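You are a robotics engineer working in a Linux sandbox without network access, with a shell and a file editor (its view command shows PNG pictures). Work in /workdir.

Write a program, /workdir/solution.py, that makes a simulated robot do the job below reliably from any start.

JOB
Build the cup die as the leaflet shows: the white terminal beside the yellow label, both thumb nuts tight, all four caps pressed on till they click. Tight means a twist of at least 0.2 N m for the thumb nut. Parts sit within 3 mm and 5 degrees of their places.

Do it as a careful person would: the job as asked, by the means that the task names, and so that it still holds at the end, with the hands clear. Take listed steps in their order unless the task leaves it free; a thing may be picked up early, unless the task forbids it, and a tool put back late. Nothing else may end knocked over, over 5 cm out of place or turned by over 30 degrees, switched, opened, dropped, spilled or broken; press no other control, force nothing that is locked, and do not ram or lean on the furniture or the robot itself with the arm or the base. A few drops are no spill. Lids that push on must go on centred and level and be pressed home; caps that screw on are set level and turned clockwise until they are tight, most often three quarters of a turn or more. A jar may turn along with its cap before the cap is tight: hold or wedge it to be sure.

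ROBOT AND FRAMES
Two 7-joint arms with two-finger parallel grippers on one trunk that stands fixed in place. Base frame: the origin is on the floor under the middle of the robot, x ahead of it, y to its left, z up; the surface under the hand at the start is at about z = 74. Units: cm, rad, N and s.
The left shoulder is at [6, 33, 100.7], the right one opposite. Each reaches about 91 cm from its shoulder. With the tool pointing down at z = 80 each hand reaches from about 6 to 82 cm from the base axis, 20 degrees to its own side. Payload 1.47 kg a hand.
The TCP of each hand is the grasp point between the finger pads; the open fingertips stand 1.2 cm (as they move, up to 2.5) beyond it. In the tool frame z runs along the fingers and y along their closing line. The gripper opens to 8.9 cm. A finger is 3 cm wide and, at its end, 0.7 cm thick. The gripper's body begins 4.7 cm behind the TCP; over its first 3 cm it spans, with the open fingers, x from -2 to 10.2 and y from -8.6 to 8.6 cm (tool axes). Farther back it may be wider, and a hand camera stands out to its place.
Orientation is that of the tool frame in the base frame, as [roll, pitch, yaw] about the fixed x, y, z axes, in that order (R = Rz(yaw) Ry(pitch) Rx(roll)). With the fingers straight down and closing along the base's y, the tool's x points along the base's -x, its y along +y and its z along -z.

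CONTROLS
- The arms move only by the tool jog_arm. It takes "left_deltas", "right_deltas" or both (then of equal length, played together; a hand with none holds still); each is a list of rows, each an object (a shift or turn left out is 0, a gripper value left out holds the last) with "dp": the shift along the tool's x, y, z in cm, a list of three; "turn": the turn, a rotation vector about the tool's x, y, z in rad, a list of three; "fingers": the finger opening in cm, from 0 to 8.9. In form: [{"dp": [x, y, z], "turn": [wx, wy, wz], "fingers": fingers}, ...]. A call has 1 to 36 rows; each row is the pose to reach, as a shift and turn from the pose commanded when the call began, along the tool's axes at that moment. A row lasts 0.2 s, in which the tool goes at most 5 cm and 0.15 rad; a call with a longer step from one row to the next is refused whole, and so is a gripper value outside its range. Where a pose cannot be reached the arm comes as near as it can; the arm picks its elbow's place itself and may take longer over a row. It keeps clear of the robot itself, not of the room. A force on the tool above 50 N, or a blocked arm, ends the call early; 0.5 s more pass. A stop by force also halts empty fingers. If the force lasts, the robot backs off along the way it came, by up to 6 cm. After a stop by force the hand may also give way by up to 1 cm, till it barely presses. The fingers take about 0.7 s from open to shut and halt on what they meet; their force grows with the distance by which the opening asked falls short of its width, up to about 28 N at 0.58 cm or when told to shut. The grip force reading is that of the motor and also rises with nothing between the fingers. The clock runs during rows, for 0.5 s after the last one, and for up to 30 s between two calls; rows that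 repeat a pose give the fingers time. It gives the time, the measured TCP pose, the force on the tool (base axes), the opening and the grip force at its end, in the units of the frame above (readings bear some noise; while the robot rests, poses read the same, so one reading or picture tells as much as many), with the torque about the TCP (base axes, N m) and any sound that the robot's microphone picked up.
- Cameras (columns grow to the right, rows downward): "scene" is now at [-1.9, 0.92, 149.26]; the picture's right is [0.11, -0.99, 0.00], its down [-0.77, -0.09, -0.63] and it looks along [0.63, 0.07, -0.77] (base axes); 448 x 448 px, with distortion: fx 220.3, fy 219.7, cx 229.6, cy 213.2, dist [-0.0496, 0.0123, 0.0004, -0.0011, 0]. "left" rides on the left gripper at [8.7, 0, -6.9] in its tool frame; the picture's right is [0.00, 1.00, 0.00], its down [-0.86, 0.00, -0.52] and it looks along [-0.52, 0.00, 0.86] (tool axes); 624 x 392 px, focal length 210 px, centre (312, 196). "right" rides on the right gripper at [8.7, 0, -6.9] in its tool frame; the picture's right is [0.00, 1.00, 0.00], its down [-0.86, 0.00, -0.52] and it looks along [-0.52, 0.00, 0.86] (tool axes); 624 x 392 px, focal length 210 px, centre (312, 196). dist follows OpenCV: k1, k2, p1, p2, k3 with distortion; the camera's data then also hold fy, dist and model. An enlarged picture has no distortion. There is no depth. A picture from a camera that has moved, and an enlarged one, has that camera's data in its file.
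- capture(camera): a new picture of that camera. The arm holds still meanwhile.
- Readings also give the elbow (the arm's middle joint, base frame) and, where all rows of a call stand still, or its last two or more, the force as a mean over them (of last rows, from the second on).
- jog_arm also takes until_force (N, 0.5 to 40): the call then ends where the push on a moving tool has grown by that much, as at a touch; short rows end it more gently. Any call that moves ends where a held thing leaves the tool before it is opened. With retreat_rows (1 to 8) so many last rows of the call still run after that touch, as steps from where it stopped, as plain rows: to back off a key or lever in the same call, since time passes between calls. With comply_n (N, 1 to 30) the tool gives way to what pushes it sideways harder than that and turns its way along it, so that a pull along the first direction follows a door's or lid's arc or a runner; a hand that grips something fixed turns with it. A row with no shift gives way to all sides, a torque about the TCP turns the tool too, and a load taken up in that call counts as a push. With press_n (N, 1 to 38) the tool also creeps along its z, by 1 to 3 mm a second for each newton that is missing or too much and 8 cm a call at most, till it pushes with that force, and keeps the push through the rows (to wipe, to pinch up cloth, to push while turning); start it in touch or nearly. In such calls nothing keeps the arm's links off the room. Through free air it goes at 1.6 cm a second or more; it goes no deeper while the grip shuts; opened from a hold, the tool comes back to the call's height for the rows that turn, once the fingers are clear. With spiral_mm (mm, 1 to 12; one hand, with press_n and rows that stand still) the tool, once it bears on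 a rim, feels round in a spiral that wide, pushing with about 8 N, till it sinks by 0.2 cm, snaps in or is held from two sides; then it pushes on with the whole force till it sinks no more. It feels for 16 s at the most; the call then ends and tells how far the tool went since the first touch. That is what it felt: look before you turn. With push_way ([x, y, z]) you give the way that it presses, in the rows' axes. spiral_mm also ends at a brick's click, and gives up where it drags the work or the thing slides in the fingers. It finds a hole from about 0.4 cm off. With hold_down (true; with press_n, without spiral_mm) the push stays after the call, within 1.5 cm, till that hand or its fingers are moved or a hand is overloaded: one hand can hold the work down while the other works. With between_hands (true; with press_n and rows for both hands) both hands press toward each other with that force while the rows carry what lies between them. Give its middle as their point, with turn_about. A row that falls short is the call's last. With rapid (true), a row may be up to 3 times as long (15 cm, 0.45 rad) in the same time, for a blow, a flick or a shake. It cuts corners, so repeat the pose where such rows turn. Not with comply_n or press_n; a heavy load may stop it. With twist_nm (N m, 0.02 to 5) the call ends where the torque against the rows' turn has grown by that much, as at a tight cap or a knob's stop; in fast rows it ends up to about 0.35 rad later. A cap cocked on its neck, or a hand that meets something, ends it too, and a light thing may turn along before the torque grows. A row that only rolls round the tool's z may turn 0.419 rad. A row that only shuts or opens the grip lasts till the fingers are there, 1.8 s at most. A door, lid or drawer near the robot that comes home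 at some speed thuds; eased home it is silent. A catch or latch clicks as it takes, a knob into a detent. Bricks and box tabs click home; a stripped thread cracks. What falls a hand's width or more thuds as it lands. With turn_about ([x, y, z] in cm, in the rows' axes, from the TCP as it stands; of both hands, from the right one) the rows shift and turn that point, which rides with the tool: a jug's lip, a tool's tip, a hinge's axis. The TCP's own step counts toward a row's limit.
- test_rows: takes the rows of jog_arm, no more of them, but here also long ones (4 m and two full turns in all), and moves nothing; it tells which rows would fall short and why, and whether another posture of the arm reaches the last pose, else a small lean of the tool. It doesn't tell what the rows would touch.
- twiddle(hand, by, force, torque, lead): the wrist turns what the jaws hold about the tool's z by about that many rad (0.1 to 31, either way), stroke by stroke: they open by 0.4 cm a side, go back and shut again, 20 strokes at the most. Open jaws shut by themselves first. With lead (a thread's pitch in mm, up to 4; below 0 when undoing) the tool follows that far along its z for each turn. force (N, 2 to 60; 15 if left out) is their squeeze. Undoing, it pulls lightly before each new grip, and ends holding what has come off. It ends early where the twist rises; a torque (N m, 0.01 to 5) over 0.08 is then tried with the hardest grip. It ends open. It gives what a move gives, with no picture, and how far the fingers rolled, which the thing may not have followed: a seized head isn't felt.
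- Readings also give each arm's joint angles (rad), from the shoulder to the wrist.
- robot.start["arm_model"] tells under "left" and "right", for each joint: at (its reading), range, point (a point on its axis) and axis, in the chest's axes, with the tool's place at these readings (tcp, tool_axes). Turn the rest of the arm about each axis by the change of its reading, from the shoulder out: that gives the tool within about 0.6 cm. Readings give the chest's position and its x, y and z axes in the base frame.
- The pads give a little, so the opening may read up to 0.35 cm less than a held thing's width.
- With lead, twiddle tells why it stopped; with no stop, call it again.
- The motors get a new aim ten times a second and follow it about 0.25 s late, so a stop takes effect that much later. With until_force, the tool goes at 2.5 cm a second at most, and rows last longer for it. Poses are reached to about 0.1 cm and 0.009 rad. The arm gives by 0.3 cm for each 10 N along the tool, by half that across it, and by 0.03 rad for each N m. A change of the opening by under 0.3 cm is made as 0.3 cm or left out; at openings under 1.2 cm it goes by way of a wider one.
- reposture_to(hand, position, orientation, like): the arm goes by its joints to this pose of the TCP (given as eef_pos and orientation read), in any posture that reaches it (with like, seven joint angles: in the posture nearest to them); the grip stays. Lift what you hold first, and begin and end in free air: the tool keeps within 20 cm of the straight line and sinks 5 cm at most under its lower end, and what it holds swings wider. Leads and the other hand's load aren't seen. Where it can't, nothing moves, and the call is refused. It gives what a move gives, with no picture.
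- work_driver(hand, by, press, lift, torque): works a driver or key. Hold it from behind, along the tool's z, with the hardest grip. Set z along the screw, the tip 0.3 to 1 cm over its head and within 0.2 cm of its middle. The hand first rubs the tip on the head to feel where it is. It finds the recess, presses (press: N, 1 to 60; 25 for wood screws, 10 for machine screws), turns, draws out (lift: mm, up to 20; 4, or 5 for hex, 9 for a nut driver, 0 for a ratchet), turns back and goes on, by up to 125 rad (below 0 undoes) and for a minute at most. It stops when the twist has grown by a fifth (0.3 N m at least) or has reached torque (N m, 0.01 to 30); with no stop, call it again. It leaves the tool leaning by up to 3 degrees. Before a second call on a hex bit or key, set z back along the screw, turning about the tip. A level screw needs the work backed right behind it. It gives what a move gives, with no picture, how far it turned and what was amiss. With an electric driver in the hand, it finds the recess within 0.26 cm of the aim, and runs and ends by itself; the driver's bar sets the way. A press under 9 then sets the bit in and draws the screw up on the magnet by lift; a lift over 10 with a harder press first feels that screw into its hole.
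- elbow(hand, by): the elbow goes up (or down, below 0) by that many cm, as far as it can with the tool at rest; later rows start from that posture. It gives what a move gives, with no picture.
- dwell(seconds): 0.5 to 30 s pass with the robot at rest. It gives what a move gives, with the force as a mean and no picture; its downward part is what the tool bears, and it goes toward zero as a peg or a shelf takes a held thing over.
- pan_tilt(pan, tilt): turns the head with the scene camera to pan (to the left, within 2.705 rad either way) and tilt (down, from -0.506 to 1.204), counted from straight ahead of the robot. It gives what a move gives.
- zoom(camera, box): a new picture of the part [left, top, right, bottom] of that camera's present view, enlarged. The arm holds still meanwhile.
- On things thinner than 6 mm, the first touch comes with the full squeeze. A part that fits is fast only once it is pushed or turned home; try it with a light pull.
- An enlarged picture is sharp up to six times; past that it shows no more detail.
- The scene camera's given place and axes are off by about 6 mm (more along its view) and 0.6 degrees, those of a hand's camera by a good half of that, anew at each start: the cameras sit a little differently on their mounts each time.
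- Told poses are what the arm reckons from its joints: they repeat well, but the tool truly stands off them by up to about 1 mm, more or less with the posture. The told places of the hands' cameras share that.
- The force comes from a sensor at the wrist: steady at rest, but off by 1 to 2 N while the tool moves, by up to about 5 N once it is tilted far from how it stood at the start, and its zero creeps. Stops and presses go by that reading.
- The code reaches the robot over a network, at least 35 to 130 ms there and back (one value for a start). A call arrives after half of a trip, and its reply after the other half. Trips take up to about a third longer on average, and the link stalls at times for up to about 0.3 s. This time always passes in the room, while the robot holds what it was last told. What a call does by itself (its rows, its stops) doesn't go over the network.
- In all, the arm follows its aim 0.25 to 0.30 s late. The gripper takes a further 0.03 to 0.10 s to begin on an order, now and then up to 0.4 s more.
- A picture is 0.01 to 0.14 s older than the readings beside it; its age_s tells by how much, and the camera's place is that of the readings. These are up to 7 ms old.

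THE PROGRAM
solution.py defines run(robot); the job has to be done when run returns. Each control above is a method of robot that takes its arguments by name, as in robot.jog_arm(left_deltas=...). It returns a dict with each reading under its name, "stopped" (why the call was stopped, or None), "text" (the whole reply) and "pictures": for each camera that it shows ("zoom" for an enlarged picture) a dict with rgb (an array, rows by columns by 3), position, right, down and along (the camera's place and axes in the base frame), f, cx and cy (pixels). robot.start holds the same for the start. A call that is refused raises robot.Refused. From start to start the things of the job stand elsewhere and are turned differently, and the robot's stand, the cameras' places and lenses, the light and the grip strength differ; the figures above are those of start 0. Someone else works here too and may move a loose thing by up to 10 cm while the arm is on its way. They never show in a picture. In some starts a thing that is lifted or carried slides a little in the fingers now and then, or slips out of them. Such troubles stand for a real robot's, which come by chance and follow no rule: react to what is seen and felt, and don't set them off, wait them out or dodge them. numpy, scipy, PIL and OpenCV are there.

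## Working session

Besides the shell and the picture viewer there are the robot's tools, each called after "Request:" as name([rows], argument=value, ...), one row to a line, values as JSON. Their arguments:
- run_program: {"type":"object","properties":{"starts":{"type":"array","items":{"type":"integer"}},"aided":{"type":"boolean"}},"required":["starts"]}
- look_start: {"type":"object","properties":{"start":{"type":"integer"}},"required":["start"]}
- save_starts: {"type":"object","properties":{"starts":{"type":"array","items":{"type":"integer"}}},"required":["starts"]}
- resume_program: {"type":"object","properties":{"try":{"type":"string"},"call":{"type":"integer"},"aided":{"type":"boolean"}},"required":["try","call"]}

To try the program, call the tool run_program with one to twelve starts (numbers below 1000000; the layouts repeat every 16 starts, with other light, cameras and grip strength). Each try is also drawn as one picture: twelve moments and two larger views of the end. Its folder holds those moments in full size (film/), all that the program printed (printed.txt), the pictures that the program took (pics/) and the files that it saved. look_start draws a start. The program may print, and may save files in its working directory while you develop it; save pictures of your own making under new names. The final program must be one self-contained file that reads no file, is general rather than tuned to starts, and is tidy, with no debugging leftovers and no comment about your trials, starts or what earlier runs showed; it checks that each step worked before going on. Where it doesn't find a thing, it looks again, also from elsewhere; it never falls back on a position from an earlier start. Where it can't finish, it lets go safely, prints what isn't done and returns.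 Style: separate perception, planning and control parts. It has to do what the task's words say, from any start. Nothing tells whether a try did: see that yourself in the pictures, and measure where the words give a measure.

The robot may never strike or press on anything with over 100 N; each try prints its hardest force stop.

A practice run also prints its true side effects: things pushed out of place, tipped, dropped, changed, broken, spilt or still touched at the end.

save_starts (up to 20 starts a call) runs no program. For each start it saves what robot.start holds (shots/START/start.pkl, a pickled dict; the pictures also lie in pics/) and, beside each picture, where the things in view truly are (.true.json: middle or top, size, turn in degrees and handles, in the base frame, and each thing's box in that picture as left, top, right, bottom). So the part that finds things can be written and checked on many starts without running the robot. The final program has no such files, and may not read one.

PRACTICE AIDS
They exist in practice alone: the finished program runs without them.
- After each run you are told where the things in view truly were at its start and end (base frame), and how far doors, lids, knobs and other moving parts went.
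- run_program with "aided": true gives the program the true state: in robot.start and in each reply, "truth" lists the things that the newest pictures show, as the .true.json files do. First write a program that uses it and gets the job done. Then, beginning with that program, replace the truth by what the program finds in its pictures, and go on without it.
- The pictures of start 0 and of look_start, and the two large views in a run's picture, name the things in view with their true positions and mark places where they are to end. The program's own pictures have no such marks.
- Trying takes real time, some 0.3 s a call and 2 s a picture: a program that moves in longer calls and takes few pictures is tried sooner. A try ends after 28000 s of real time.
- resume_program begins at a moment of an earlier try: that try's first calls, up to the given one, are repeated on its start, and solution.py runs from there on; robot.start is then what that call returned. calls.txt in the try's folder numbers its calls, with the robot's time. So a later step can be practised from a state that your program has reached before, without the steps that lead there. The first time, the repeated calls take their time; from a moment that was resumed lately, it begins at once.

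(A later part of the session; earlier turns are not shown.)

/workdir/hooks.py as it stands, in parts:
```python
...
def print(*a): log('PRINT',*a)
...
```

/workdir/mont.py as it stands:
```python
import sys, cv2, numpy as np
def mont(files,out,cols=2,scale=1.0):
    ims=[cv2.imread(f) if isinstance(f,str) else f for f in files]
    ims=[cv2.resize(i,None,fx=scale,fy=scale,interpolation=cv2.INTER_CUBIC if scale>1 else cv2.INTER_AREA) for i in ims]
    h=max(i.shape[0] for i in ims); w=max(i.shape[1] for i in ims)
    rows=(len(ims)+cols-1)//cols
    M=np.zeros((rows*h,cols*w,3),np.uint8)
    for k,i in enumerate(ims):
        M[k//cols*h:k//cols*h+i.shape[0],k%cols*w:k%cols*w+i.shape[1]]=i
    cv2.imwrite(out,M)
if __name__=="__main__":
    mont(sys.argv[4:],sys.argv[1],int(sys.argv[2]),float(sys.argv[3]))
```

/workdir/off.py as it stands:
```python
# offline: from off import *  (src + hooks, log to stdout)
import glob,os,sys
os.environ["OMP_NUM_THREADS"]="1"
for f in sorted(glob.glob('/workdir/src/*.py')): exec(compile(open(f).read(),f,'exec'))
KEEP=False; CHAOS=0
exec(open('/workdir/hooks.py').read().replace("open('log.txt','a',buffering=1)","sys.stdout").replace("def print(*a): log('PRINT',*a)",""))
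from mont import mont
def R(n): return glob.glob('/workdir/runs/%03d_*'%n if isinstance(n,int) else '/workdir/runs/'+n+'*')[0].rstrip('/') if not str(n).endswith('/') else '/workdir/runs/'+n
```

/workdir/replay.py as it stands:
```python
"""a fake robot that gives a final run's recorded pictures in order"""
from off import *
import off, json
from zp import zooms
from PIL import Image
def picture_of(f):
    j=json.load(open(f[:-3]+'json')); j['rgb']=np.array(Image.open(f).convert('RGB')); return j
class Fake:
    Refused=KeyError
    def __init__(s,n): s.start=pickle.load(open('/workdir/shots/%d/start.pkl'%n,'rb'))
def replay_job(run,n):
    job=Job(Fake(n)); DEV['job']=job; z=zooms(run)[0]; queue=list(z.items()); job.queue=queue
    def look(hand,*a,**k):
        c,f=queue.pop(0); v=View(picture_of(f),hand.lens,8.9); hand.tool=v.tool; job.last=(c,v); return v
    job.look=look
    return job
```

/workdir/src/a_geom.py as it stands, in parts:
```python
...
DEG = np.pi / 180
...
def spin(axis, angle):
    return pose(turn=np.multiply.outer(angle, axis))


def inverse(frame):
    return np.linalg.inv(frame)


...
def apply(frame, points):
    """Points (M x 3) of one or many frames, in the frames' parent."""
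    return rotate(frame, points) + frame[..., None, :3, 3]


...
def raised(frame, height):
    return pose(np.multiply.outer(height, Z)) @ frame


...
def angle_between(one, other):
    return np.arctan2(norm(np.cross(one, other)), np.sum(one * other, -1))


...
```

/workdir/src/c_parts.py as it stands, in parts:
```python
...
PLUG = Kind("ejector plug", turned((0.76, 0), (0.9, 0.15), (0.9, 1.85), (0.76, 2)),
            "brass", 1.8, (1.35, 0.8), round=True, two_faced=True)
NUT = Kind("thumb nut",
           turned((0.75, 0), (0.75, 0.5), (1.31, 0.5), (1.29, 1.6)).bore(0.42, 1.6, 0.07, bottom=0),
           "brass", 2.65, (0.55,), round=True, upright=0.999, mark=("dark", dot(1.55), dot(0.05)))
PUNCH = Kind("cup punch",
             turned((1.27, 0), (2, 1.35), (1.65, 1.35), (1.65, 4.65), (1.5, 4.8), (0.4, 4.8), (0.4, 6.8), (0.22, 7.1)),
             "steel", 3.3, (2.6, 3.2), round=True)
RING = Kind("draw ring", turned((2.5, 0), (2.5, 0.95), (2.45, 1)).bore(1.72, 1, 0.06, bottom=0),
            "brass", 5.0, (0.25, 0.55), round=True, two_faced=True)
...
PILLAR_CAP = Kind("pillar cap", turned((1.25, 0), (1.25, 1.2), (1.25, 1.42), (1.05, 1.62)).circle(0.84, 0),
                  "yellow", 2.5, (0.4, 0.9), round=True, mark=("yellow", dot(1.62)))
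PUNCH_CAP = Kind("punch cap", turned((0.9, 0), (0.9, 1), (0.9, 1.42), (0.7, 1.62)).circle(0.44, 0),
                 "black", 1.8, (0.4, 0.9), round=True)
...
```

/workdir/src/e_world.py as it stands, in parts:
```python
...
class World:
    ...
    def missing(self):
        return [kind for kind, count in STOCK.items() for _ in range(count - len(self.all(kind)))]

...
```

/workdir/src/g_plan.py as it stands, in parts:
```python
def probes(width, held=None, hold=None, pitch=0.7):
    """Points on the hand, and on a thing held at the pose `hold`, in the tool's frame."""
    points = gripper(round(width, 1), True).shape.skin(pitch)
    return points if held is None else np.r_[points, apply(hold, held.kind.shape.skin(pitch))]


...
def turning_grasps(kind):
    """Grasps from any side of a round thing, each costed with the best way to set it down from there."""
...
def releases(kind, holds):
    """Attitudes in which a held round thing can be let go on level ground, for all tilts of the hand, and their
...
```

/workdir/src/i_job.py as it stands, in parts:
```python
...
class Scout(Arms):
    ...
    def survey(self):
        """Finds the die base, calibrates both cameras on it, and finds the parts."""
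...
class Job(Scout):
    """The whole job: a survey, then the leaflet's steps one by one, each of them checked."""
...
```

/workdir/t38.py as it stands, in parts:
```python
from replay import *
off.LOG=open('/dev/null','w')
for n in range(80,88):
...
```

```bash
cd /workdir && cat src/d_view.py
```

```text
# ======================================================================================
# Perception
# ======================================================================================

DIRECTIONS = 8

# Lowest and highest redness, yellowness and brightness; see View.shades.
COLOURS = {name: np.array(limits) for name, limits in {
    "wood": [(0.15, 0.15, -9), (0.32, 0.6, 9)],
    "brown": [(0.3, 0.0, -9), (0.8, 0.5, 9)],
    "red": [(0.75, -0.3, -9), (9, 0.6, 9)],
    "teal": [(-9, -0.4, -9), (-0.18, 0.1, 9)],
    "brass": [(0.1, 0.75, -9), (0.55, 9, 9)],
    "yellow": [(0.15, 0.7, -9), (0.45, 9, 9)],
    "pale yellow": [(0.05, 0.5, -9), (0.22, 1.2, 9)],
    "steel": [(-0.15, -0.1, -9), (0.2, 0.35, 9)],
    "black": [(-0.2, -0.25, -9), (0.2, 0.25, -0.3)],
    "white": [(-0.12, -0.1, 0.1), (0.15, 0.3, 9)],
    "dark": [(-9, -9, -9), (9, 9, -0.25)],
}.items()}


@dataclass(eq=False)
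class Lens:
    """How a hand's camera truly sits on its mount, and its colour cast."""
    error: np.ndarray = field(default_factory=pose)
    grey: np.ndarray = field(default_factory=lambda: np.ones(3))


class View:
    """One picture with its camera, the fingers that stand in it, and its edges and colours."""

    def __init__(self, picture, lens, width):
        self.lens = lens
        self.told = pose_from_axes(picture["position"], [picture[axis] for axis in ("right", "down", "along")])
        self.tool = self.told @ inverse(CAMERA_MOUNT)
        self.fingers = Thing(gripper(round(width, 1)), self.tool)
        self.focal = picture["f"]
        self.middle = np.array([picture["cx"], picture["cy"]]) - 0.5
        self.rgb = cv2.GaussianBlur(np.asarray(picture["rgb"], np.float32), (0, 0), 0.9)
        self.size = np.array(self.rgb.shape[1::-1])
        self.tones = 16 * np.sqrt(self.rgb + 10)

    @property
    def frame(self):
        return self.told @ self.lens.error

    def project(self, points):
        """Pixels of points, and how many pixels a centimetre spans there."""
        local = (points - origin(self.frame)) @ self.frame[:3, :3]
        scale = self.focal / np.maximum(local[..., 2], 0.1)
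        return local[..., :2] * scale[..., None] + self.middle, scale

    def ground(self, height, stride):
        """For every few pixels, row by row, the point at which the ray comes down to this height."""
        pixels = grid(*(np.arange(0, size, stride) for size in self.size[::-1]))[:, ::-1]
        rays = rotate(self.frame, np.c_[(pixels - self.middle) / self.focal, np.ones(len(pixels))])
        return origin(self.frame) + rays * (height - origin(self.frame)[2]) / np.minimum(rays[:, 2:], -0.01)

    def holds(self, pixels, border=3):
        return ((pixels > border) & (pixels < self.size - 1 - border)).all(-1)

    def clear(self, points, screens):
        """Whether neither the fingers nor any of the screening things hides each point."""
        eye, free = origin(self.frame), np.ones(len(points), bool)
        for thing in (self.fingers, *screens):
            near = norm(np.cross(unit(points - eye), thing.centre - eye)) < thing.kind.shape.radius
            if near.any():
                local = inverse(thing.pose)
                margin = 0.1 if thing is self.fingers else -0.04
                free[near] &= ~thing.kind.shape.hides(apply(local, points[near]), place(local, eye), margin)
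        return free

    def lookup(self, pixels):
        column, row = np.moveaxis(np.clip(pixels + 0.5, 0, self.size - 1).astype(int), -1, 0)
        return row, column

    @cached_property
    def slopes(self):
        """The steepest of the three colours' slopes along the columns and rows, and the level of the grain."""
        both = np.stack([cv2.Sobel(self.tones, cv2.CV_32F, *order, scale=1 / 8) for order in ((1, 0), (0, 1))], -1)
        steepest = np.take_along_axis(both, norm(both).argmax(-1)[..., None, None], 2)[:, :, 0]
        return steepest, max(0.35, float(np.median(norm(steepest))))

    @cached_property
    def edge_gaps(self):
        """For each edge direction, the distance in pixels to the nearest edge that runs that way."""
        slopes, grain = self.slopes
        across, down = (np.ascontiguousarray(100 * slopes[..., i]).astype(np.int16) for i in range(2))
        edges = cv2.Canny(across, down, 250 * grain, 450 * grain, L2gradient=True) > 0
        direction = np.arctan2(slopes[..., 0], -slopes[..., 1])
        others = [~edges | (np.abs(wrap(2 * direction - double)) > 46 * DEG) for double in around(DIRECTIONS)]
        gaps = [cv2.distanceTransform(mask.astype(np.uint8), cv2.DIST_L2, 3) for mask in others]
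        return np.minimum(gaps, 1000).astype(np.float16)

    def edge_gap(self, points, tangents):
        """Distance in cm from points to the picture's edges that run along their tangents."""
        pixels, scale = self.project(points)
        way = self.project(points + 0.01 * tangents)[0] - pixels
        direction = np.round(np.arctan2(way[..., 1], way[..., 0]) * DIRECTIONS / np.pi).astype(int) % DIRECTIONS
        return np.maximum(self.edge_gaps[(direction, *self.lookup(pixels))] - 0.5, 0) / scale

    def edge_offsets(self, pixels, normals, window):
        """How far along each normal the likeliest edge lies, in pixels, and whether there is one."""
        steps = np.arange(-int(window) - 2, int(window) + 3)
        line = pixels[:, None] + steps[:, None] * normals[:, None]
        along = normals[:, None, ::-1] * (1, -1)
        profile = np.mean([cv2.remap(self.tones, (line + side * along).astype(np.float32), None, cv2.INTER_LINEAR,
                                     borderMode=cv2.BORDER_REPLICATE) for side in (-1.5, 0, 1.5)], 0)
        slope = norm(profile[:, 2:] - profile[:, :-2]) / (2 * self.slopes[1])
        before, peak, after, steps = slope[:, :-2], slope[:, 1:-1], slope[:, 2:], steps[2:-2]
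        merit = np.where((peak >= before) & (peak > after) & (peak > 3), np.minimum(peak, 15), 0)
        merit = merit * np.exp(-0.5 * (steps / (0.6 * window)) ** 2)
        best = np.arange(len(merit)), merit.argmax(1)
        between = 0.5 * (before - after)[best] / np.minimum((before - 2 * peak + after)[best], -1e-6)
        return steps[best[1]] + between, merit[best] > 0

    @cached_property
    def shades(self):
        """Per pixel: redness, yellowness and brightness, on log scales."""
        red, green, blue = np.moveaxis(np.log((self.rgb + 3) / self.lens.grey), -1, 0)
        brightness = np.maximum(red, green)
        return np.stack([red - green, green - blue, brightness - np.median(brightness)], -1)

    def tint(self, points, colour):
        """From 0 to 1, how well the picture's colour at each point agrees with a named colour."""
        low, high = COLOURS[colour]
        pixels = self.lookup(self.project(points)[0])
        shades = self.shades[pixels]
        if colour == "brass":       # it pales where it gleams
            shades = shades * (1 + 1.3 * np.maximum(shades[..., 2:] - 0.4, 0))
        beyond = np.maximum(np.maximum(low - shades, shades - high), 0) / (0.08, 0.12, 0.2)
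        glare = colour in ("brass", "steel") and self.rgb[pixels].max(-1, initial=0) > 235
        return np.maximum(np.exp(-np.sum(beyond ** 2, -1)), glare)


def edge_equations(view, shape, frame, screens, window):
    """Matches a posed shape's outline to the picture. Gives the points, the ways in which a shift of
    theirs would show, the shifts that the picture asks for (cm), and the weights of these."""
    points, tangents, shown = (item[0] for item in shape.outline(place(inverse(frame), origin(view.frame))[None]))
    points, tangents = apply(frame, points[shown]), rotate(frame, tangents[shown])
    shown = view.holds(view.project(points)[0]) & view.clear(points, screens)
    points, tangents = points[shown], tangents[shown]
    if not len(points):
        return points, points, np.zeros(0), np.zeros(0)
    pixels, scale = view.project(points)
    ways = unit(np.cross(tangents, points - origin(view.frame)))
    along = unit(view.project(points + 0.01 * tangents)[0] - pixels)
    normals = along[:, ::-1] * (1, -1)
    gains = np.sum((view.project(points + 0.01 * ways)[0] - pixels) * normals, 1) / 0.01
    window = np.clip(window * np.median(scale), 1.6, 40)
    offsets, found = view.edge_offsets(pixels, normals, window)
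    noise = np.hypot(0.3 * window / scale, 0.01)
    weights = found / (1 + (offsets / (0.4 * window)) ** 2) ** 2 / noise ** 2 * min(1, 60 / len(points))
    return points, ways, offsets / gains, weights


def moved(frame, pivot, change):
    """A frame after a shift and a turn about `pivot`, given as six numbers in the base's axes."""
    return pose(pivot + change[..., :3], change[..., 3:]) @ pose(-pivot) @ frame


def fit(thing, views, spread, screens=(), axes=np.eye(3), start=None):
    """The pose at which a thing's outline lies on the pictures' edges. `spread` tells how far it may be
    from where it is thought to be: three shifts and three turns, along `axes`."""
    basis = np.kron(np.eye(2), axes)
    prior = basis @ np.diag(1 / np.square(spread)) @ basis.T
    frame = thing.pose if start is None else start
    for width in (0.15, 0.15, 0.1, 0.07, 0.05, 0.03, 0.03):
        centre = place(frame, thing.kind.shape.centre)
        normal, right = prior.copy(), -prior @ np.r_[centre - thing.centre, turn_of(frame @ inverse(thing.pose))]
        for view in views:
            points, ways, shifts, weights = edge_equations(view, thing.kind.shape, frame, screens, width)
            rows = np.c_[ways, np.cross(points - centre, ways)]
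            normal += rows.T @ (weights[:, None] * rows)
            right += rows.T @ (weights * shifts)
        frame = moved(frame, centre, np.linalg.solve(normal, right))
    if thing.kind.round:
        frame = pose(origin(frame), swing(thing.pose[:3, 2], frame[:3, 2])) @ pose(turn=turn_of(thing.pose))
    return frame


def edge_share(shape, frames, views, tolerance, screens=(), stride=1):
    """For each pose, the share of the shape's visible outline that lies on edges of the pictures.
    Where only a little of the outline is visible, the share counts for less."""
    hits, seen, whole = np.zeros(len(frames)), np.zeros(len(frames)), np.ones(len(frames))
    for view in views:
        pixels, scale = view.project(place(frames, shape.centre))
        near = view.holds(pixels, -shape.radius * scale[:, None]) & (scale < view.focal)
        if not near.any():
            continue
        points, tangents, shown = shape.outline(place(inverse(frames[near]), origin(view.frame)), stride)
        points, tangents = apply(frames[near], points), rotate(frames[near], tangents)
        whole[near] = shown.sum(1)
        shown &= view.holds(view.project(points)[0])
        shown[shown] = view.clear(points[shown], screens)
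        hits[near] += np.sum(shown * np.exp(-(view.edge_gap(points, tangents) / tolerance) ** 2), 1)
        seen[near] += shown.sum(1)
    return hits / np.maximum(seen, np.minimum(0.3 * whole, 150 / stride))


def average_over(views, points, measure, least=0.3):
    """Mean of a measure over each row of points and the views that hold them, counted as `least` views or more."""
    total, count = np.zeros(len(points)), np.zeros(len(points))
    for view in views:
        inside = view.holds(view.project(points)[0])
        rows = inside.any(1)
        total[rows] += np.sum(measure(view, rows) * inside[rows], 1)
        count += inside.sum(1)
    return total / np.maximum(count, least * points.shape[1])


def colour_share(colour, patch_points, frames, views):
    points = apply(frames, patch_points)
    return average_over(views, points, lambda view, rows: view.tint(points[rows], colour))


def locate(thing, views, spread, screens=(), axes=np.eye(3)):
    """Looks for a thing within about `spread` of its pose. Gives the pose and how much of the outline agrees."""
    shape, spread, basis = thing.kind.shape, np.asarray(spread), np.kron(np.eye(2), axes)
    random, levers = np.random.default_rng(0), np.repeat([1, shape.radius], 3)
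    middle, scatter, stride = np.zeros(6), spread, np.clip(len(shape.points) // 100, 1, 12)
    for _ in range(5):
        changes = np.r_[[middle], middle + scatter * random.normal(size=(160, 6))]
        tolerance = np.clip(0.5 * np.max(scatter * levers), 0.05, 0.6)
        merit = edge_share(shape, moved(thing.pose, thing.centre, changes @ basis.T), views, tolerance, screens, stride)
        best = changes[np.argsort(0.004 * norm(changes / spread) ** 2 - merit)[:12]]
        middle, scatter = best[:4].mean(0), 0.7 * best.std(0) + 0.15 * scatter
    starts = thing.pose, moved(thing.pose, thing.centre, basis @ middle)
    frames = np.array([fit(thing, views, spread, screens, axes, start) for start in starts])
    shares = edge_share(shape, frames, views, 0.07, screens)
    return frames[shares.argmax()], shares.max()


def likelier(*findings):
    return max(findings, key=lambda finding: finding[1])


def calibrate(lens, base, views, spread):
    """Finds how a camera sits on its mount, and the die base's pose, from views of the base all round.
    Gives the share of the base's outline that then agrees with the views."""
    matches = []
    for view in views:
        frame, share = locate(base, [view], spread * np.array([1, 1, 1, 0.01, 0.01, 0.03]))
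        points, ways, shifts, weights = edge_equations(view, base.kind.shape, frame, (), 0.05)
        rays = unit(points + shifts[:, None] * ways - origin(view.frame))
        planes = unit(ways - rays * np.sum(ways * rays, 1)[:, None]) @ view.frame[:3, :3]
        matches.append((view, apply(inverse(frame), points), planes, weights * share ** 4))
    prior = np.array([3, 3, 3, 0.002, 0.002, 0.1, 0.4, 0.4, 0.7, 0.005, 0.005, 0.005]) ** -2
    for outlier in np.geomspace(2, 0.1, 8):
        normal = np.diag(prior)
        right = -prior * np.r_[0, 0, 0, swing(Z, base.pose[:3, 2]), origin(lens.error), turn_of(lens.error)]
        for view, model, planes, weights in matches:
            points, ways = apply(base.pose, model), rotate(view.frame, planes)
            seen = apply(inverse(view.frame), points)
            shifts = -np.sum(seen * planes, 1)
            weights = 0.1 * weights / (1 + (shifts / outlier) ** 2)
            rows = np.c_[ways, np.cross(points - base.centre, ways), -planes, -np.cross(seen, planes)]
            normal += rows.T @ (weights[:, None] * rows)
            right += rows.T @ (weights * shifts)
        change = np.linalg.solve(normal, right)
        base.pose = moved(base.pose, base.centre, change[:6])
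        lens.error = lens.error @ pose(change[6:9], change[9:])
    return edge_share(base.kind.shape, base.pose[None], views, 0.1)[0]


def looks_right(kind, frames, views):
    """From 0 to 1, how well the colours at each pose agree with this kind of thing."""
    merit = colour_share(kind.colour, kind.shape.paint, frames, views)
    if kind.mark:
        colour, *patches = kind.mark
        merit *= 0.3 + 0.7 * np.max([colour_share(colour, points, frames, views) for points in patches], 0)
    return merit


def attitudes(kind, tumbled):
    """Poses in which a kind of thing can rest on z = 0, its middle over the origin."""
    if not kind.round:
        turns = spin(Z, around(72)[:36 if kind.reversible else 72])
    elif not tumbled:
        turns = pose()[None]
    else:
        lying = spin(Z, around(24)[:12 if kind.two_faced else 24]) @ spin(Y, kind.shape.lying)
        turns = np.r_[[pose()], lying] if kind.two_faced else np.r_[[pose(), spin(Y, np.pi)], lying]
    turns = turns @ pose(-kind.shape.centre)
    return raised(turns, -apply(turns, kind.shape.points)[..., 2].min(1))


def suggest(kind, view, spots, turns):
    """Poses over the given spots at which one picture shows roughly this thing's colour and top edges."""
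    spots = spots[view.holds(view.project(spots + kind.shape.centre[2] * Z)[0])]
    frames, merits = [np.zeros((0, 4, 4))], [np.zeros(0)]
    for turn in turns:
        hopeful = spots[view.tint(spots[:, None] + apply(turn, kind.shape.paint[:8]), kind.colour).mean(1) > 0.45]
        points, tangents, shown = (item[0] for item in kind.shape.outline(place(inverse(turn), 35 * Z)[None]))
        some = np.random.default_rng(0).permutation(np.flatnonzero(shown))[:20]
        gaps = view.edge_gap(hopeful[:, None] + apply(turn, points[some]), rotate(turn, tangents[some]))
        merit = np.exp(-(gaps / (0.25 if kind.round else 0.6)) ** 2).mean(1)
        best = np.argsort(-merit)[:60]
        frames.append(pose(hopeful[best]) @ turn)
        merits.append(merit[best])
    return np.concatenate(frames)[np.argsort(-np.concatenate(merits))[:60]]


def rummage(kind, clues, spots, hints, screens, relief):
    """Poses in any attitude, around the given spots or near the hinted poses, that explain the clues (a map for each
    view) and the edges. Random guesses are bettered step by step, while the poorest of them drop out."""
    shape, views, random = kind.shape, list(clues), np.random.default_rng(0)
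    half, stride = (shape.high - shape.low) / 2, max(1, len(shape.points) // 70)
    steps = np.r_[np.sqrt(half * half.mean()), half.mean() / np.hypot(np.roll(half, 1), np.roll(half, 2))]
    flips = pose(turn=np.pi * np.r_[np.zeros((24, 3)), np.eye(3)]) @ pose(-shape.centre)

    def clue(points):
        def measure(view, rows):
            return clues[view][view.lookup(view.project(points[rows])[0])]

        return average_over(views, points, measure, len(views) - 1)

    def merit(frames, tolerance):
        points = apply(frames, shape.paint)
        colour = clue(points) * np.minimum(1.3 - relief.buried(points), 1)
        return colour * edge_share(shape, frames, views, tolerance, screens, stride) if tolerance else colour

    def better(frames, scatter, tolerance=0):
        sizes = scatter * steps * random.uniform(0.2, 1.5, (len(frames), len(flips), 1))
        changes = sizes * random.normal(size=sizes.shape) * (np.arange(len(flips)) > 0)[:, None]
        guesses = frames[:, None] @ pose(shape.centre + changes[..., :3], changes[..., 3:]) @ flips
        merits = merit(guesses.reshape(-1, 4, 4), tolerance * np.sqrt(shape.radius)).reshape(len(frames), -1)
        return guesses[np.arange(len(frames)), merits.argmax(1)][np.argsort(-merits.max(1))]

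    def polish(frames):
        stages = (0.3, 0.3, 50), (0.2, 0.25, 25), (0.15, 0.2, 12), (0.1, 0.15, 8), (0.05, 0.1, 3)
        for scatter, tolerance, kept in stages:
            frames = better(frames, scatter, tolerance)[:kept]
        spread = 0.25 * np.repeat([1, 1.5 / shape.radius], 3)
        return [locate(Thing(kind, frame), views, spread, screens)[0] for frame in frames]

    spots = spots[np.argsort(-clue(spots[:, None]))[:int(100 * shape.radius)]]
    frames = pose(random.choice(spots, 20000), Rotation.random(20000, random).as_rotvec())
    frames = frames @ pose(-shape.centre - half * random.uniform(-0.6, 0.6, (20000, 3)))
    frames = better(better(frames[np.argsort(-merit(frames, 0))[:300]], 0.5)[:200], 0.3)
    return np.concatenate([polish(frames[:100])] + [polish(better(np.array([hint] * 80), 0.7, 0.35)) for hint in hints])


# How far a held thing may be off, along the pads, across them and downward: just after it was taken,
# after it has sunk under its own weight, after it has slid, and when it is about to slip out.
UNMOVED = np.array([0.1, 0.05, 0.002, 0.002, 0.002, 0.003])
SUNK = np.array([0.045, 0.05, 0.4, 0.005, 0.1, 0.005])
SLID = np.array([0.5, 0.05, 0.4, 0.005, 0.1, 0.005])
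SLIPPING = np.array([1.5, 0.05, 1.2, 0.005, 0.3, 0.005])


def play(kind):
    """How far a roughly known, resting thing may be off: three shifts and three turns."""
    height = 0.6 if kind is BASE else 0.12      # the base is found before the cameras are calibrated
    return np.array([0.3, 0.3, 0.08, 0.01, 0.01, 0.12] if kind.round else [0.5, 0.5, height, 0.02, 0.02, 0.03])
```

```bash
cd /workdir && ls shots | tr '\n' ' '; cat zp.py; head -c 600 t37.py
```

```text
0 1 10 11 12 13 14 15 2 3 4 5 6 7 8 82 87 9 """zp.py RUN from to [cols scale]: montage of a final run's zoom pictures by call number"""
import sys,glob,os,cv2,json,numpy as np
from mont import mont
def zooms(run):
    files=sorted(glob.glob('/workdir/runs/%s/pics/*_zoom.png'%run),key=lambda f:int(os.path.basename(f).split('_')[0]))
    calls=[int(l.split()[0]) for l in open('/workdir/runs/%s/calls.txt'%run) if l.split()[3]=='zoom']
    return dict(zip(calls,files)),len(files),len(calls)
if __name__=='__main__':
    z,a,b=zooms(sys.argv[1]); print(a,b); ims=[]
    for c,f in z.items():
        if int(sys.argv[2])<=c<=int(sys.argv[3]):
            im=cv2.imread(f); im=(255*(im/255)**.75).astype('u1'); cv2.putText(im,str(c),(5,30),0,1,(0,255,0),2); ims.append(im)
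            j=json.load(open(f[:-3]+'json')); print(c,j['position'],j['along'])
    mont(ims,'v/a.png',int(sys.argv[4]) if len(sys.argv)>4 else 3,float(sys.argv[5]) if len(sys.argv)>5 else .66)
from replay import *
job=replay_job('028_start82',82); W=job.world
for h in job.hands: h.reset_lens(74)
views=job.sweep(); print(job.hands[0].lens.grey,job.hands[1].lens.grey)
true=pose((53.5,8,76.8))@spin(Z,-90*DEG); ims=[]
for v in sorted(views,key=lambda view: norm(origin(view.frame)[:2]-(65,0)))[:8]:
    if not v.holds(v.project(place(true,BASE.shape.centre))[0]): continue
    t=Thing(BASE,true); f,s=locate(t,[v],np.array([.9,.9,.9,.01,.01,.03]))
    spots=W.spots(.7)+1.2*Z; fr=suggest(BASE,v,spots,attitudes(BASE,False))
    d=norm(origin(fr)-origin(f))+10*norm(turn_of(fr@inverse(f)))
    
```

Request:
save_starts(starts=[94,96])

```text
shots/94: start.pkl, pics/000_scene.true.json, pics/000_right.true.json, pics/000_left.true.json
shots/96: start.pkl, pics/000_scene.true.json, pics/000_right.true.json, pics/000_left.true.json
```

```bash
cd /workdir && cat > t39.py <<'E'
from replay import *
import tracemalloc, resource
off.LOG=open('/dev/null','w')
job=replay_job('032_start94',94)
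peaks={}
def watch(obj,name):
    f=getattr(obj,name) if not isinstance(obj,dict) else obj[name]
    def g(*a,**k):
        base=tracemalloc.get_traced_memory()[0]; tracemalloc.reset_peak(); t=time.time(); r=f(*a,**k)
        p=(tracemalloc.get_traced_memory()[1]-base)/1e6; key=name+' '+str(getattr(a[0],'name','') )
        if p>peaks.get(key,(0,))[0]: peaks[key]=(round(p),round(base/1e6),round(time.time()-t,1))
        return r
    if isinstance(obj,dict): obj[name]=g
    else: setattr(obj,name,g)
G=Job.__init__.__globals__
for n in ('edge_share','suggest','colour_share','fit'): watch(G,n)
tracemalloc.start()
builtins.print('rss0',resource.getrusage(0).ru_maxrss/1e3)
try: job.survey()
except Exception as e: traceback.print_exc()
builtins.print([k.name for k in job.world.missing()],peaks,'rss',resource.getrusage(0).ru_maxrss/1e3)
E
time python t39.py
```

```text
rss0 116.092
[] {'suggest die base': (36, 83, 1.0), 'edge_share ': (96, 121, 1.2), 'colour_share ': (48, 352, 0.1), 'fit ': (1, 168, 0.1), 'suggest punch plate': (2, 222, 0.1), 'suggest heater plate': (3, 222, 0.2), 'suggest insulating plate': (3, 222, 0.1), 'suggest cavity block': (7, 222, 0.3), 'suggest rubber spring': (6, 223, 0.1), 'suggest draw ring': (7, 223, 0.0), 'suggest cup punch': (16, 224, 0.0), 'suggest thumb nut': (7, 224, 0.0), 'suggest pillar cap': (7, 224, 0.0), 'suggest ejector plug': (7, 224, 0.0), 'suggest punch cap': (7, 224, 0.0), 'suggest pillar holder': (30, 412, 0.1)} rss 558.592Traceback (most recent call last):
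  File "/workdir/t39.py", line 19, in <module>
    try: job.survey()
         ~~~~~~~~~~^^
  File "<string>", line 115, in <lambda>
  File "/workdir/src/i_job.py", line 116, in survey
    self.restock(self.sweep())
    ~~~~~~~~~~~~^^^^^^^^^^^^^^
  File "/workdir/src/i_job.py", line 139, in restock
    if thing is None or self.scrutinise(thing):
                        ~~~~~~~~~~~~~~~^^^^^^^
  File "<string>", line 62, in g
  File "/workdir/src/i_job.py", line 121, in scrutinise
    views = self.look_round(self.nearest_hand(middle), middle, 8 + 3.5 * kind.shape.radius)
  File "/workdir/src/i_job.py", line 88, in look_round
    return self.tour([(hand, point, distance + 0.3 * (span - 38), span, toward + side * turn * DEG, tilt * DEG)
           ~~~~~~~~~^^^^^^^^^^^^^^^^^^^^^^^^^^^^^^^^^^^^^^^^^^^^^^^^^^^^^^^^^^^^^^^^^^^^^^^^^^^^^^^^^^^^^^^^^^^
                      for turn, tilt, distance in self.ROUND])
                      ^^^^^^^^^^^^^^^^^^^^^^^^^^^^^^^^^^^^^^^^
  File "/workdir/src/i_job.py", line 72, in tour
    views.append(self.look(*look))
                 ~~~~~~~~~^^^^^^^
  File "/workdir/replay.py", line 14, in look
    c,f=queue.pop(0); v=View(picture_of(f),hand.lens,8.9); hand.tool=v.tool; job.last=(c,v); return v
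        ~~~~~~~~~^^^
IndexError: pop from empty list

real	3m7.608s
user	3m6.870s
sys	0m0.349s
```

```bash
cd /workdir && awk '{printf "%s:%s ",$1,substr($4,1,3)} END{print ""}' runs/032_start96/calls.txt | sed 's/[0-9]*:jog //g' | cut -c1400-4200; python zp.py 032_start96 560 700 8 0.36 > /dev/null
```

```text
 502:zoo 504:zoo 506:zoo 510:zoo 515:zoo 517:zoo 519:zoo 521:zoo 523:zoo 525:zoo 527:zoo 529:zoo 533:zoo 539:rep 541:zoo 543:zoo 545:zoo 547:zoo 549:zoo 551:zoo 553:zoo 555:zoo 559:zoo 565:rep 567:zoo 569:zoo 571:zoo 573:zoo 575:zoo 577:zoo 581:zoo 583:zoo 585:zoo 587:zoo 589:zoo 591:zoo 593:zoo 597:zoo 602:zoo 604:zoo 606:zoo 608:zoo 610:zoo 612:zoo 614:zoo 616:zoo 620:zoo 625:rep 627:zoo 629:zoo 631:zoo 633:zoo 635:zoo 637:zoo 639:zoo 641:zoo 645:zoo 650:zoo 652:zoo 654:zoo 656:zoo 658:zoo 660:zoo 664:zoo 666:zoo 668:zoo 670:zoo 672:zoo 674:zoo 676:zoo 680:zoo 685:zoo 687:zoo 689:zoo 691:zoo 693:zoo 695:zoo 697:zoo 699:zoo 703:zoo 708:zoo 710:zoo 712:zoo 714:zoo 716:zoo 718:zoo 720:zoo 722:zoo 726:zoo 732:zoo 734:zoo 736:zoo 738:zoo 740:zoo 742:zoo 746:zoo 748:zoo 750:zoo 752:zoo 754:zoo 756:zoo 758:zoo 762:zoo 767:zoo 769:zoo 771:zoo 773:zoo 775:zoo 777:zoo 779:zoo 781:zoo 785:zoo 790:zoo 792:zoo 794:zoo 796:zoo 798:zoo 801:zoo 803:zoo 805:zoo 807:zoo 809:zoo 811:zoo 813:zoo 817:zoo 822:zoo 824:zoo 826:zoo 828:zoo 830:zoo 832:zoo 834:zoo 836:zoo 840:zoo 846:zoo 849:zoo 851:zoo 853:zoo 855:zoo 857:zoo 859:zoo 861:zoo 865:zoo 870:zoo 872:zoo 874:zoo 876:zoo 878:zoo 880:zoo 884:zoo 886:zoo 888:zoo 890:zoo 892:zoo 894:zoo 896:zoo 900:zoo 906:zoo 908:zoo 910:zoo 912:zoo 914:zoo 916:zoo 918:zoo 920:zoo 924:zoo 929:zoo 931:zoo 933:zoo 935:zoo 937:zoo 939:zoo 941:zoo 943:zoo 947:zoo 952:zoo 954:zoo 956:zoo 958:zoo 960:zoo 962:zoo 966:zoo 968:zoo 970:zoo 972:zoo 974:zoo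 976:zoo 978:zoo 982:zoo 987:zoo 989:zoo 991:zoo 993:zoo 995:zoo 998:zoo 1000:zoo 1002:zoo 1004:zoo 1006:zoo 1008:rep 1010:zoo 1012:zoo 1016:zoo 1023:rep 1025:zoo 1027:zoo 1031:zoo 1033:zoo 1035:zoo 1039:zoo 1049:zoo 1051:rep 1053:zoo 1055:zoo 1059:zoo 1061:zoo 1063:zoo 1067:zoo 1077:zoo 1079:zoo 1081:zoo 1085:zoo 1087:zoo 1089:zoo 1093:zoo 1103:zoo 1105:zoo 1107:zoo 1111:zoo 1113:zoo 1115:zoo 1119:zoo 1128:zoo 1130:rep 
```

View /workdir/v/a.png

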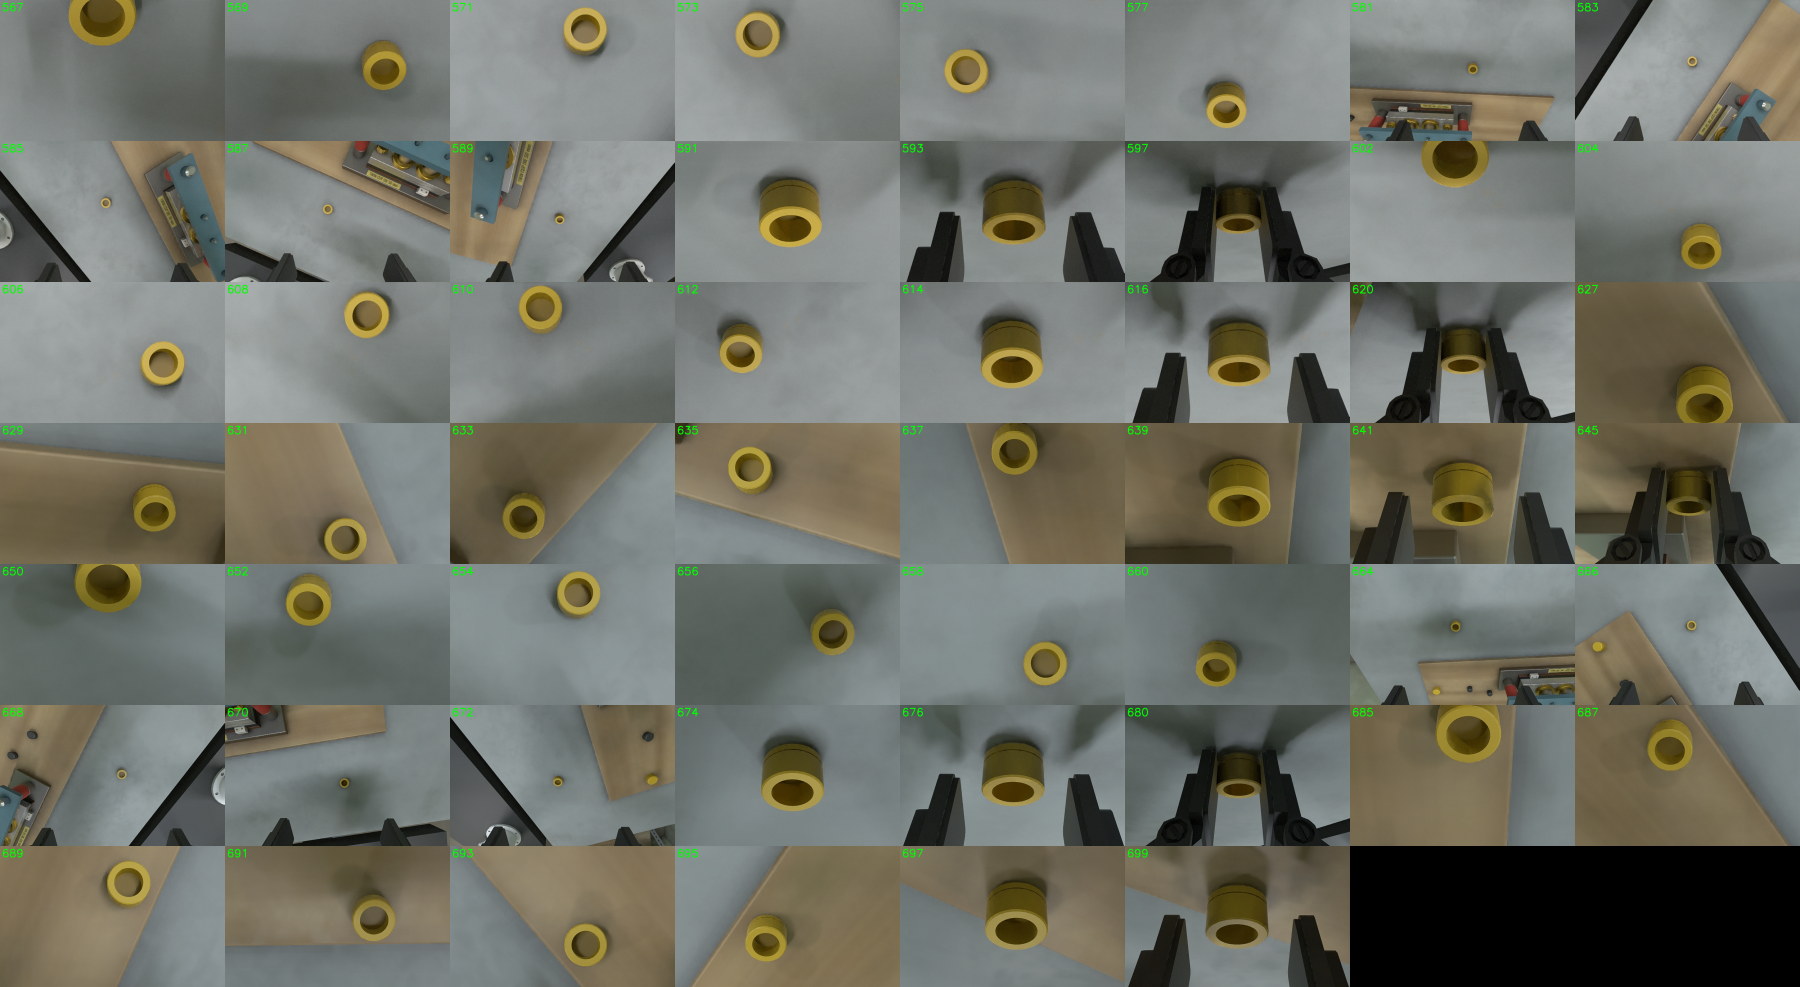

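```bash
cd /workdir && cat t35.py; cat > t40.py <<'E'
from off import *
import off; off.LOG=open('/dev/null','w')
for kind in (PILLAR_CAP,PUNCH_CAP,NUT,PLUG,PUNCH,RING):
  tools,costs=turning_grasps(kind)
  for name,st in (('inverted',spin(Y,np.pi)),('side',spin(Y,kind.shape.lying))):
    st=raised(st,-apply(st,kind.shape.points)[:,2].min())
    picks=st@tools
    room=apply(picks,probes(kind.width+1.4))[...,2].min(1)
    ok=(picks[:,2,2]<-0.6)&(room>0.06)
    tot=np.where(ok,costs+2*angle_between(picks[:,:3,2],-Z),np.inf)
    for i in np.argsort(tot)[:4]:
        fr,c=releases(kind,inverse(tools[i])[None]); j=c[:,0].argmin()
        builtins.print(kind.name,name,'tot %.1f pick tilt %.0f room %.2f rel tilt %d angle %.0f cost %.1f drop %.2f'%(tot[i],np.arcsin(picks[i,2,0])/DEG,room[i],-65+5*j,np.arccos(fr[j,0,2,2])/DEG,c[j,0],apply(fr[j,0],kind.shape.points)[:,2].min()))
E
python t40.py
```

```text
"""t35.py N seed kinds...: regrasp chains from random dropped poses (planning only)"""
from t30 import *
N,seed=int(sys.argv[1]),int(sys.argv[2]); rnd=np.random.default_rng(seed)
RUNS=[os.path.basename(p) for p in sorted(glob.glob('runs/027_*'))]
def scenario(kind,rnd):
    run=RUNS[rnd.integers(len(RUNS))]; C=cks(run); names=[n for n in C if kind.name in n]; name=names[rnd.integers(len(names))]
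    job=restore(C[name]); DEV['job']=job; W=job.world; step=[s for s in job.steps if s.name==name][0]; seat=W.seat(step)
    thing=min(W.loose(kind),key=lambda t:norm(t.centre-origin(seat))); relief=W.relief(thing); ground=Relief(W.table,W.all(TRAY))
    A=attitudes(kind,True)
    while True:
        spot=thing.centre+(origin(seat)-thing.centre)*rnd.random()+rnd.normal(size=3)*7; spot[2]=ground.under(spot,0)
        a=A[rnd.integers(len(A))] if not kind.round or rnd.random()<.75 or kind.two_faced or kind is PILLAR else A[1]
        if kind is PILLAR and abs(a[2,2])>.5: continue
        f=pose(spot)@spin(Z,rnd.uniform(0,7))@a; pts=apply(f,kind.shape.skin(.5))
        if np.all(relief.under(pts,.25)<spot[2]+.1) and np.all(relief.under(pts,0)>spot[2]-.1): break
    thing.pose=f; thing.pose=W.settled(thing); thing.face_up()
    return run,job,step,thing
if __name__=='__main__':
  for kn in sys.argv[3:]:
    kind=KINDS[kn.replace('_',' ')]
    for i in range(N):
        run,job,step,thing=scenario(kind,np.random.default_rng([seed,i])); c=thing.centre.copy(); ax=thing.pose[:3,2].copy(); t=time.time()
        r=chain(job,step,thing,most=6)
        print(kn,i,run[-2:],c.round(1),ax.round(1),' '.join(r),'%.0fs'%(time.time()-t),flush=True)
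pillar cap inverted tot 14.6 pick tilt -20 room 0.11 rel tilt 45 angle 115 cost 12.4 drop -0.00
pillar cap inverted tot 14.8 pick tilt 50 room 0.32 rel tilt -15 angle 115 cost 11.7 drop -0.02
pillar cap inverted tot 14.8 pick tilt -20 room 0.23 rel tilt 45 angle 115 cost 12.4 drop 0.00
pillar cap inverted tot 14.9 pick tilt -20 room 0.19 rel tilt 45 angle 115 cost 13.0 drop 0.04
pillar cap side tot 3.6 pick tilt 20 room 0.16 rel tilt -40 angle 30 cost 1.8 drop 0.00
pillar cap side tot 3.9 pick tilt 20 room 0.16 rel tilt -40 angle 30 cost 2.3 drop 0.00
pillar cap side tot 4.0 pick tilt 20 room 0.16 rel tilt -40 angle 30 cost 1.7 drop -0.00
pillar cap side tot 4.1 pick tilt 20 room 0.16 rel tilt -40 angle 30 cost 2.7 drop 0.00
punch cap inverted tot 15.7 pick tilt 50 room 0.29 rel tilt -15 angle 115 cost 11.9 drop -0.02
punch cap inverted tot 15.9 pick tilt 50 room 0.29 rel tilt -15 angle 115 cost 12.7 drop 0.06
punch cap inverted tot 15.9 pick tilt -20 room 0.33 rel tilt 45 angle 115 cost 13.2 drop 0.06
punch cap inverted tot 16.1 pick tilt -20 room 0.07 rel tilt 45 angle 115 cost 13.8 drop 0.17
punch cap side tot 5.5 pick tilt 50 room 0.13 rel tilt -15 angle 25 cost 2.3 drop 0.00
punch cap side tot 6.3 pick tilt 40 room 0.08 rel tilt -25 angle 25 cost 3.2 drop 0.10
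punch cap side tot 6.3 pick tilt 50 room 0.13 rel tilt -15 angle 25 cost 3.4 drop 0.17
punch cap side tot 6.7 pick tilt 40 room 0.27 rel tilt -25 angle 25 cost 3.2 drop 0.11
thumb nut inverted tot 15.9 pick tilt -10 room 0.13 rel tilt 55 angle 115 cost 13.4 drop 0.07
thumb nut inverted tot 16.4 pick tilt -10 room 0.18 rel tilt 55 angle 115 cost 14.0 drop 0.17
thumb nut inverted tot 16.6 pick tilt -10 room 0.19 rel tilt 55 angle 115 cost 14.2 drop 0.20
thumb nut inverted tot 16.8 pick tilt -0 room 0.18 rel tilt 65 angle 115 cost 15.5 drop 0.38
thumb nut side tot 5.4 pick tilt 51 room 0.07 rel tilt -20 angle 20 cost 2.2 drop -0.00
thumb nut side tot 5.4 pick tilt 31 room 0.22 rel tilt -40 angle 20 cost 2.9 drop 0.03
thumb nut side tot 5.5 pick tilt 51 room 0.07 rel tilt -20 angle 20 cost 1.7 drop -0.00
thumb nut side tot 5.8 pick tilt 41 room 0.23 rel tilt -30 angle 20 cost 2.3 drop -0.00
ejector plug inverted tot 1.3 pick tilt -0 room 0.84 rel tilt 0 angle 180 cost 0.0 drop 0.00
ejector plug inverted tot 1.3 pick tilt -0 room 0.89 rel tilt 0 angle 180 cost 0.0 drop 0.00
ejector plug inverted tot 1.3 pick tilt -0 room 0.89 rel tilt 0 angle 180 cost 0.0 drop -0.00
ejector plug inverted tot 1.3 pick tilt -0 room 0.84 rel tilt 0 angle 180 cost 0.0 drop 0.00
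ejector plug side tot 3.6 pick tilt -10 room 0.24 rel tilt 65 angle 165 cost 2.0 drop 0.00
ejector plug side tot 3.8 pick tilt -10 room 0.24 rel tilt 65 angle 165 cost 2.6 drop 0.00
ejector plug side tot 4.1 pick tilt -10 room 0.24 rel tilt 65 angle 165 cost 1.9 drop 0.00
ejector plug side tot 4.3 pick tilt -10 room 0.24 rel tilt 60 angle 160 cost 3.2 drop 0.00
cup punch inverted tot 13.1 pick tilt -30 room 0.97 rel tilt 60 angle 90 cost 11.0 drop -0.01
cup punch inverted tot 13.1 pick tilt -30 room 0.84 rel tilt 60 angle 90 cost 11.0 drop -0.01
cup punch inverted tot 13.1 pick tilt -30 room 0.62 rel tilt 60 angle 90 cost 11.0 drop -0.01
cup punch inverted tot 13.1 pick tilt -40 room 1.19 rel tilt 50 angle 90 cost 10.9 drop -0.01
cup punch side tot 3.4 pick tilt 46 room 0.64 rel tilt -50 angle 0 cost 0.9 drop 0.00
cup punch side tot 3.4 pick tilt 46 room 0.29 rel tilt -45 angle 5 cost 1.3 drop 0.00
cup punch side tot 3.5 pick tilt 46 room 0.47 rel tilt -50 angle 0 cost 1.2 drop 0.00
cup punch side tot 3.6 pick tilt 46 room 0.21 rel tilt -50 angle 0 cost 0.9 drop 0.00
draw ring inverted tot 2.4 pick tilt 10 room 0.21 rel tilt 0 angle 170 cost 0.4 drop -0.00
draw ring inverted tot 2.4 pick tilt -10 room 0.21 rel tilt 0 angle 170 cost 0.4 drop 0.00
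draw ring inverted tot 2.5 pick tilt 10 room 0.22 rel tilt 0 angle 170 cost 0.4 drop -0.00
draw ring inverted tot 2.5 pick tilt -10 room 0.22 rel tilt 0 angle 170 cost 0.4 drop 0.00
draw ring side tot 2.9 pick tilt -0 room 2.31 rel tilt 60 angle 150 cost 1.8 drop -0.00
draw ring side tot 2.9 pick tilt -0 room 2.31 rel tilt 55 angle 145 cost 1.8 drop 0.00
draw ring side tot 2.9 pick tilt -0 room 2.31 rel tilt 50 angle 140 cost 1.9 drop 0.00
draw ring side tot 2.9 pick tilt -0 room 2.06 rel tilt 55 angle 145 cost 1.8 drop 0.00
```

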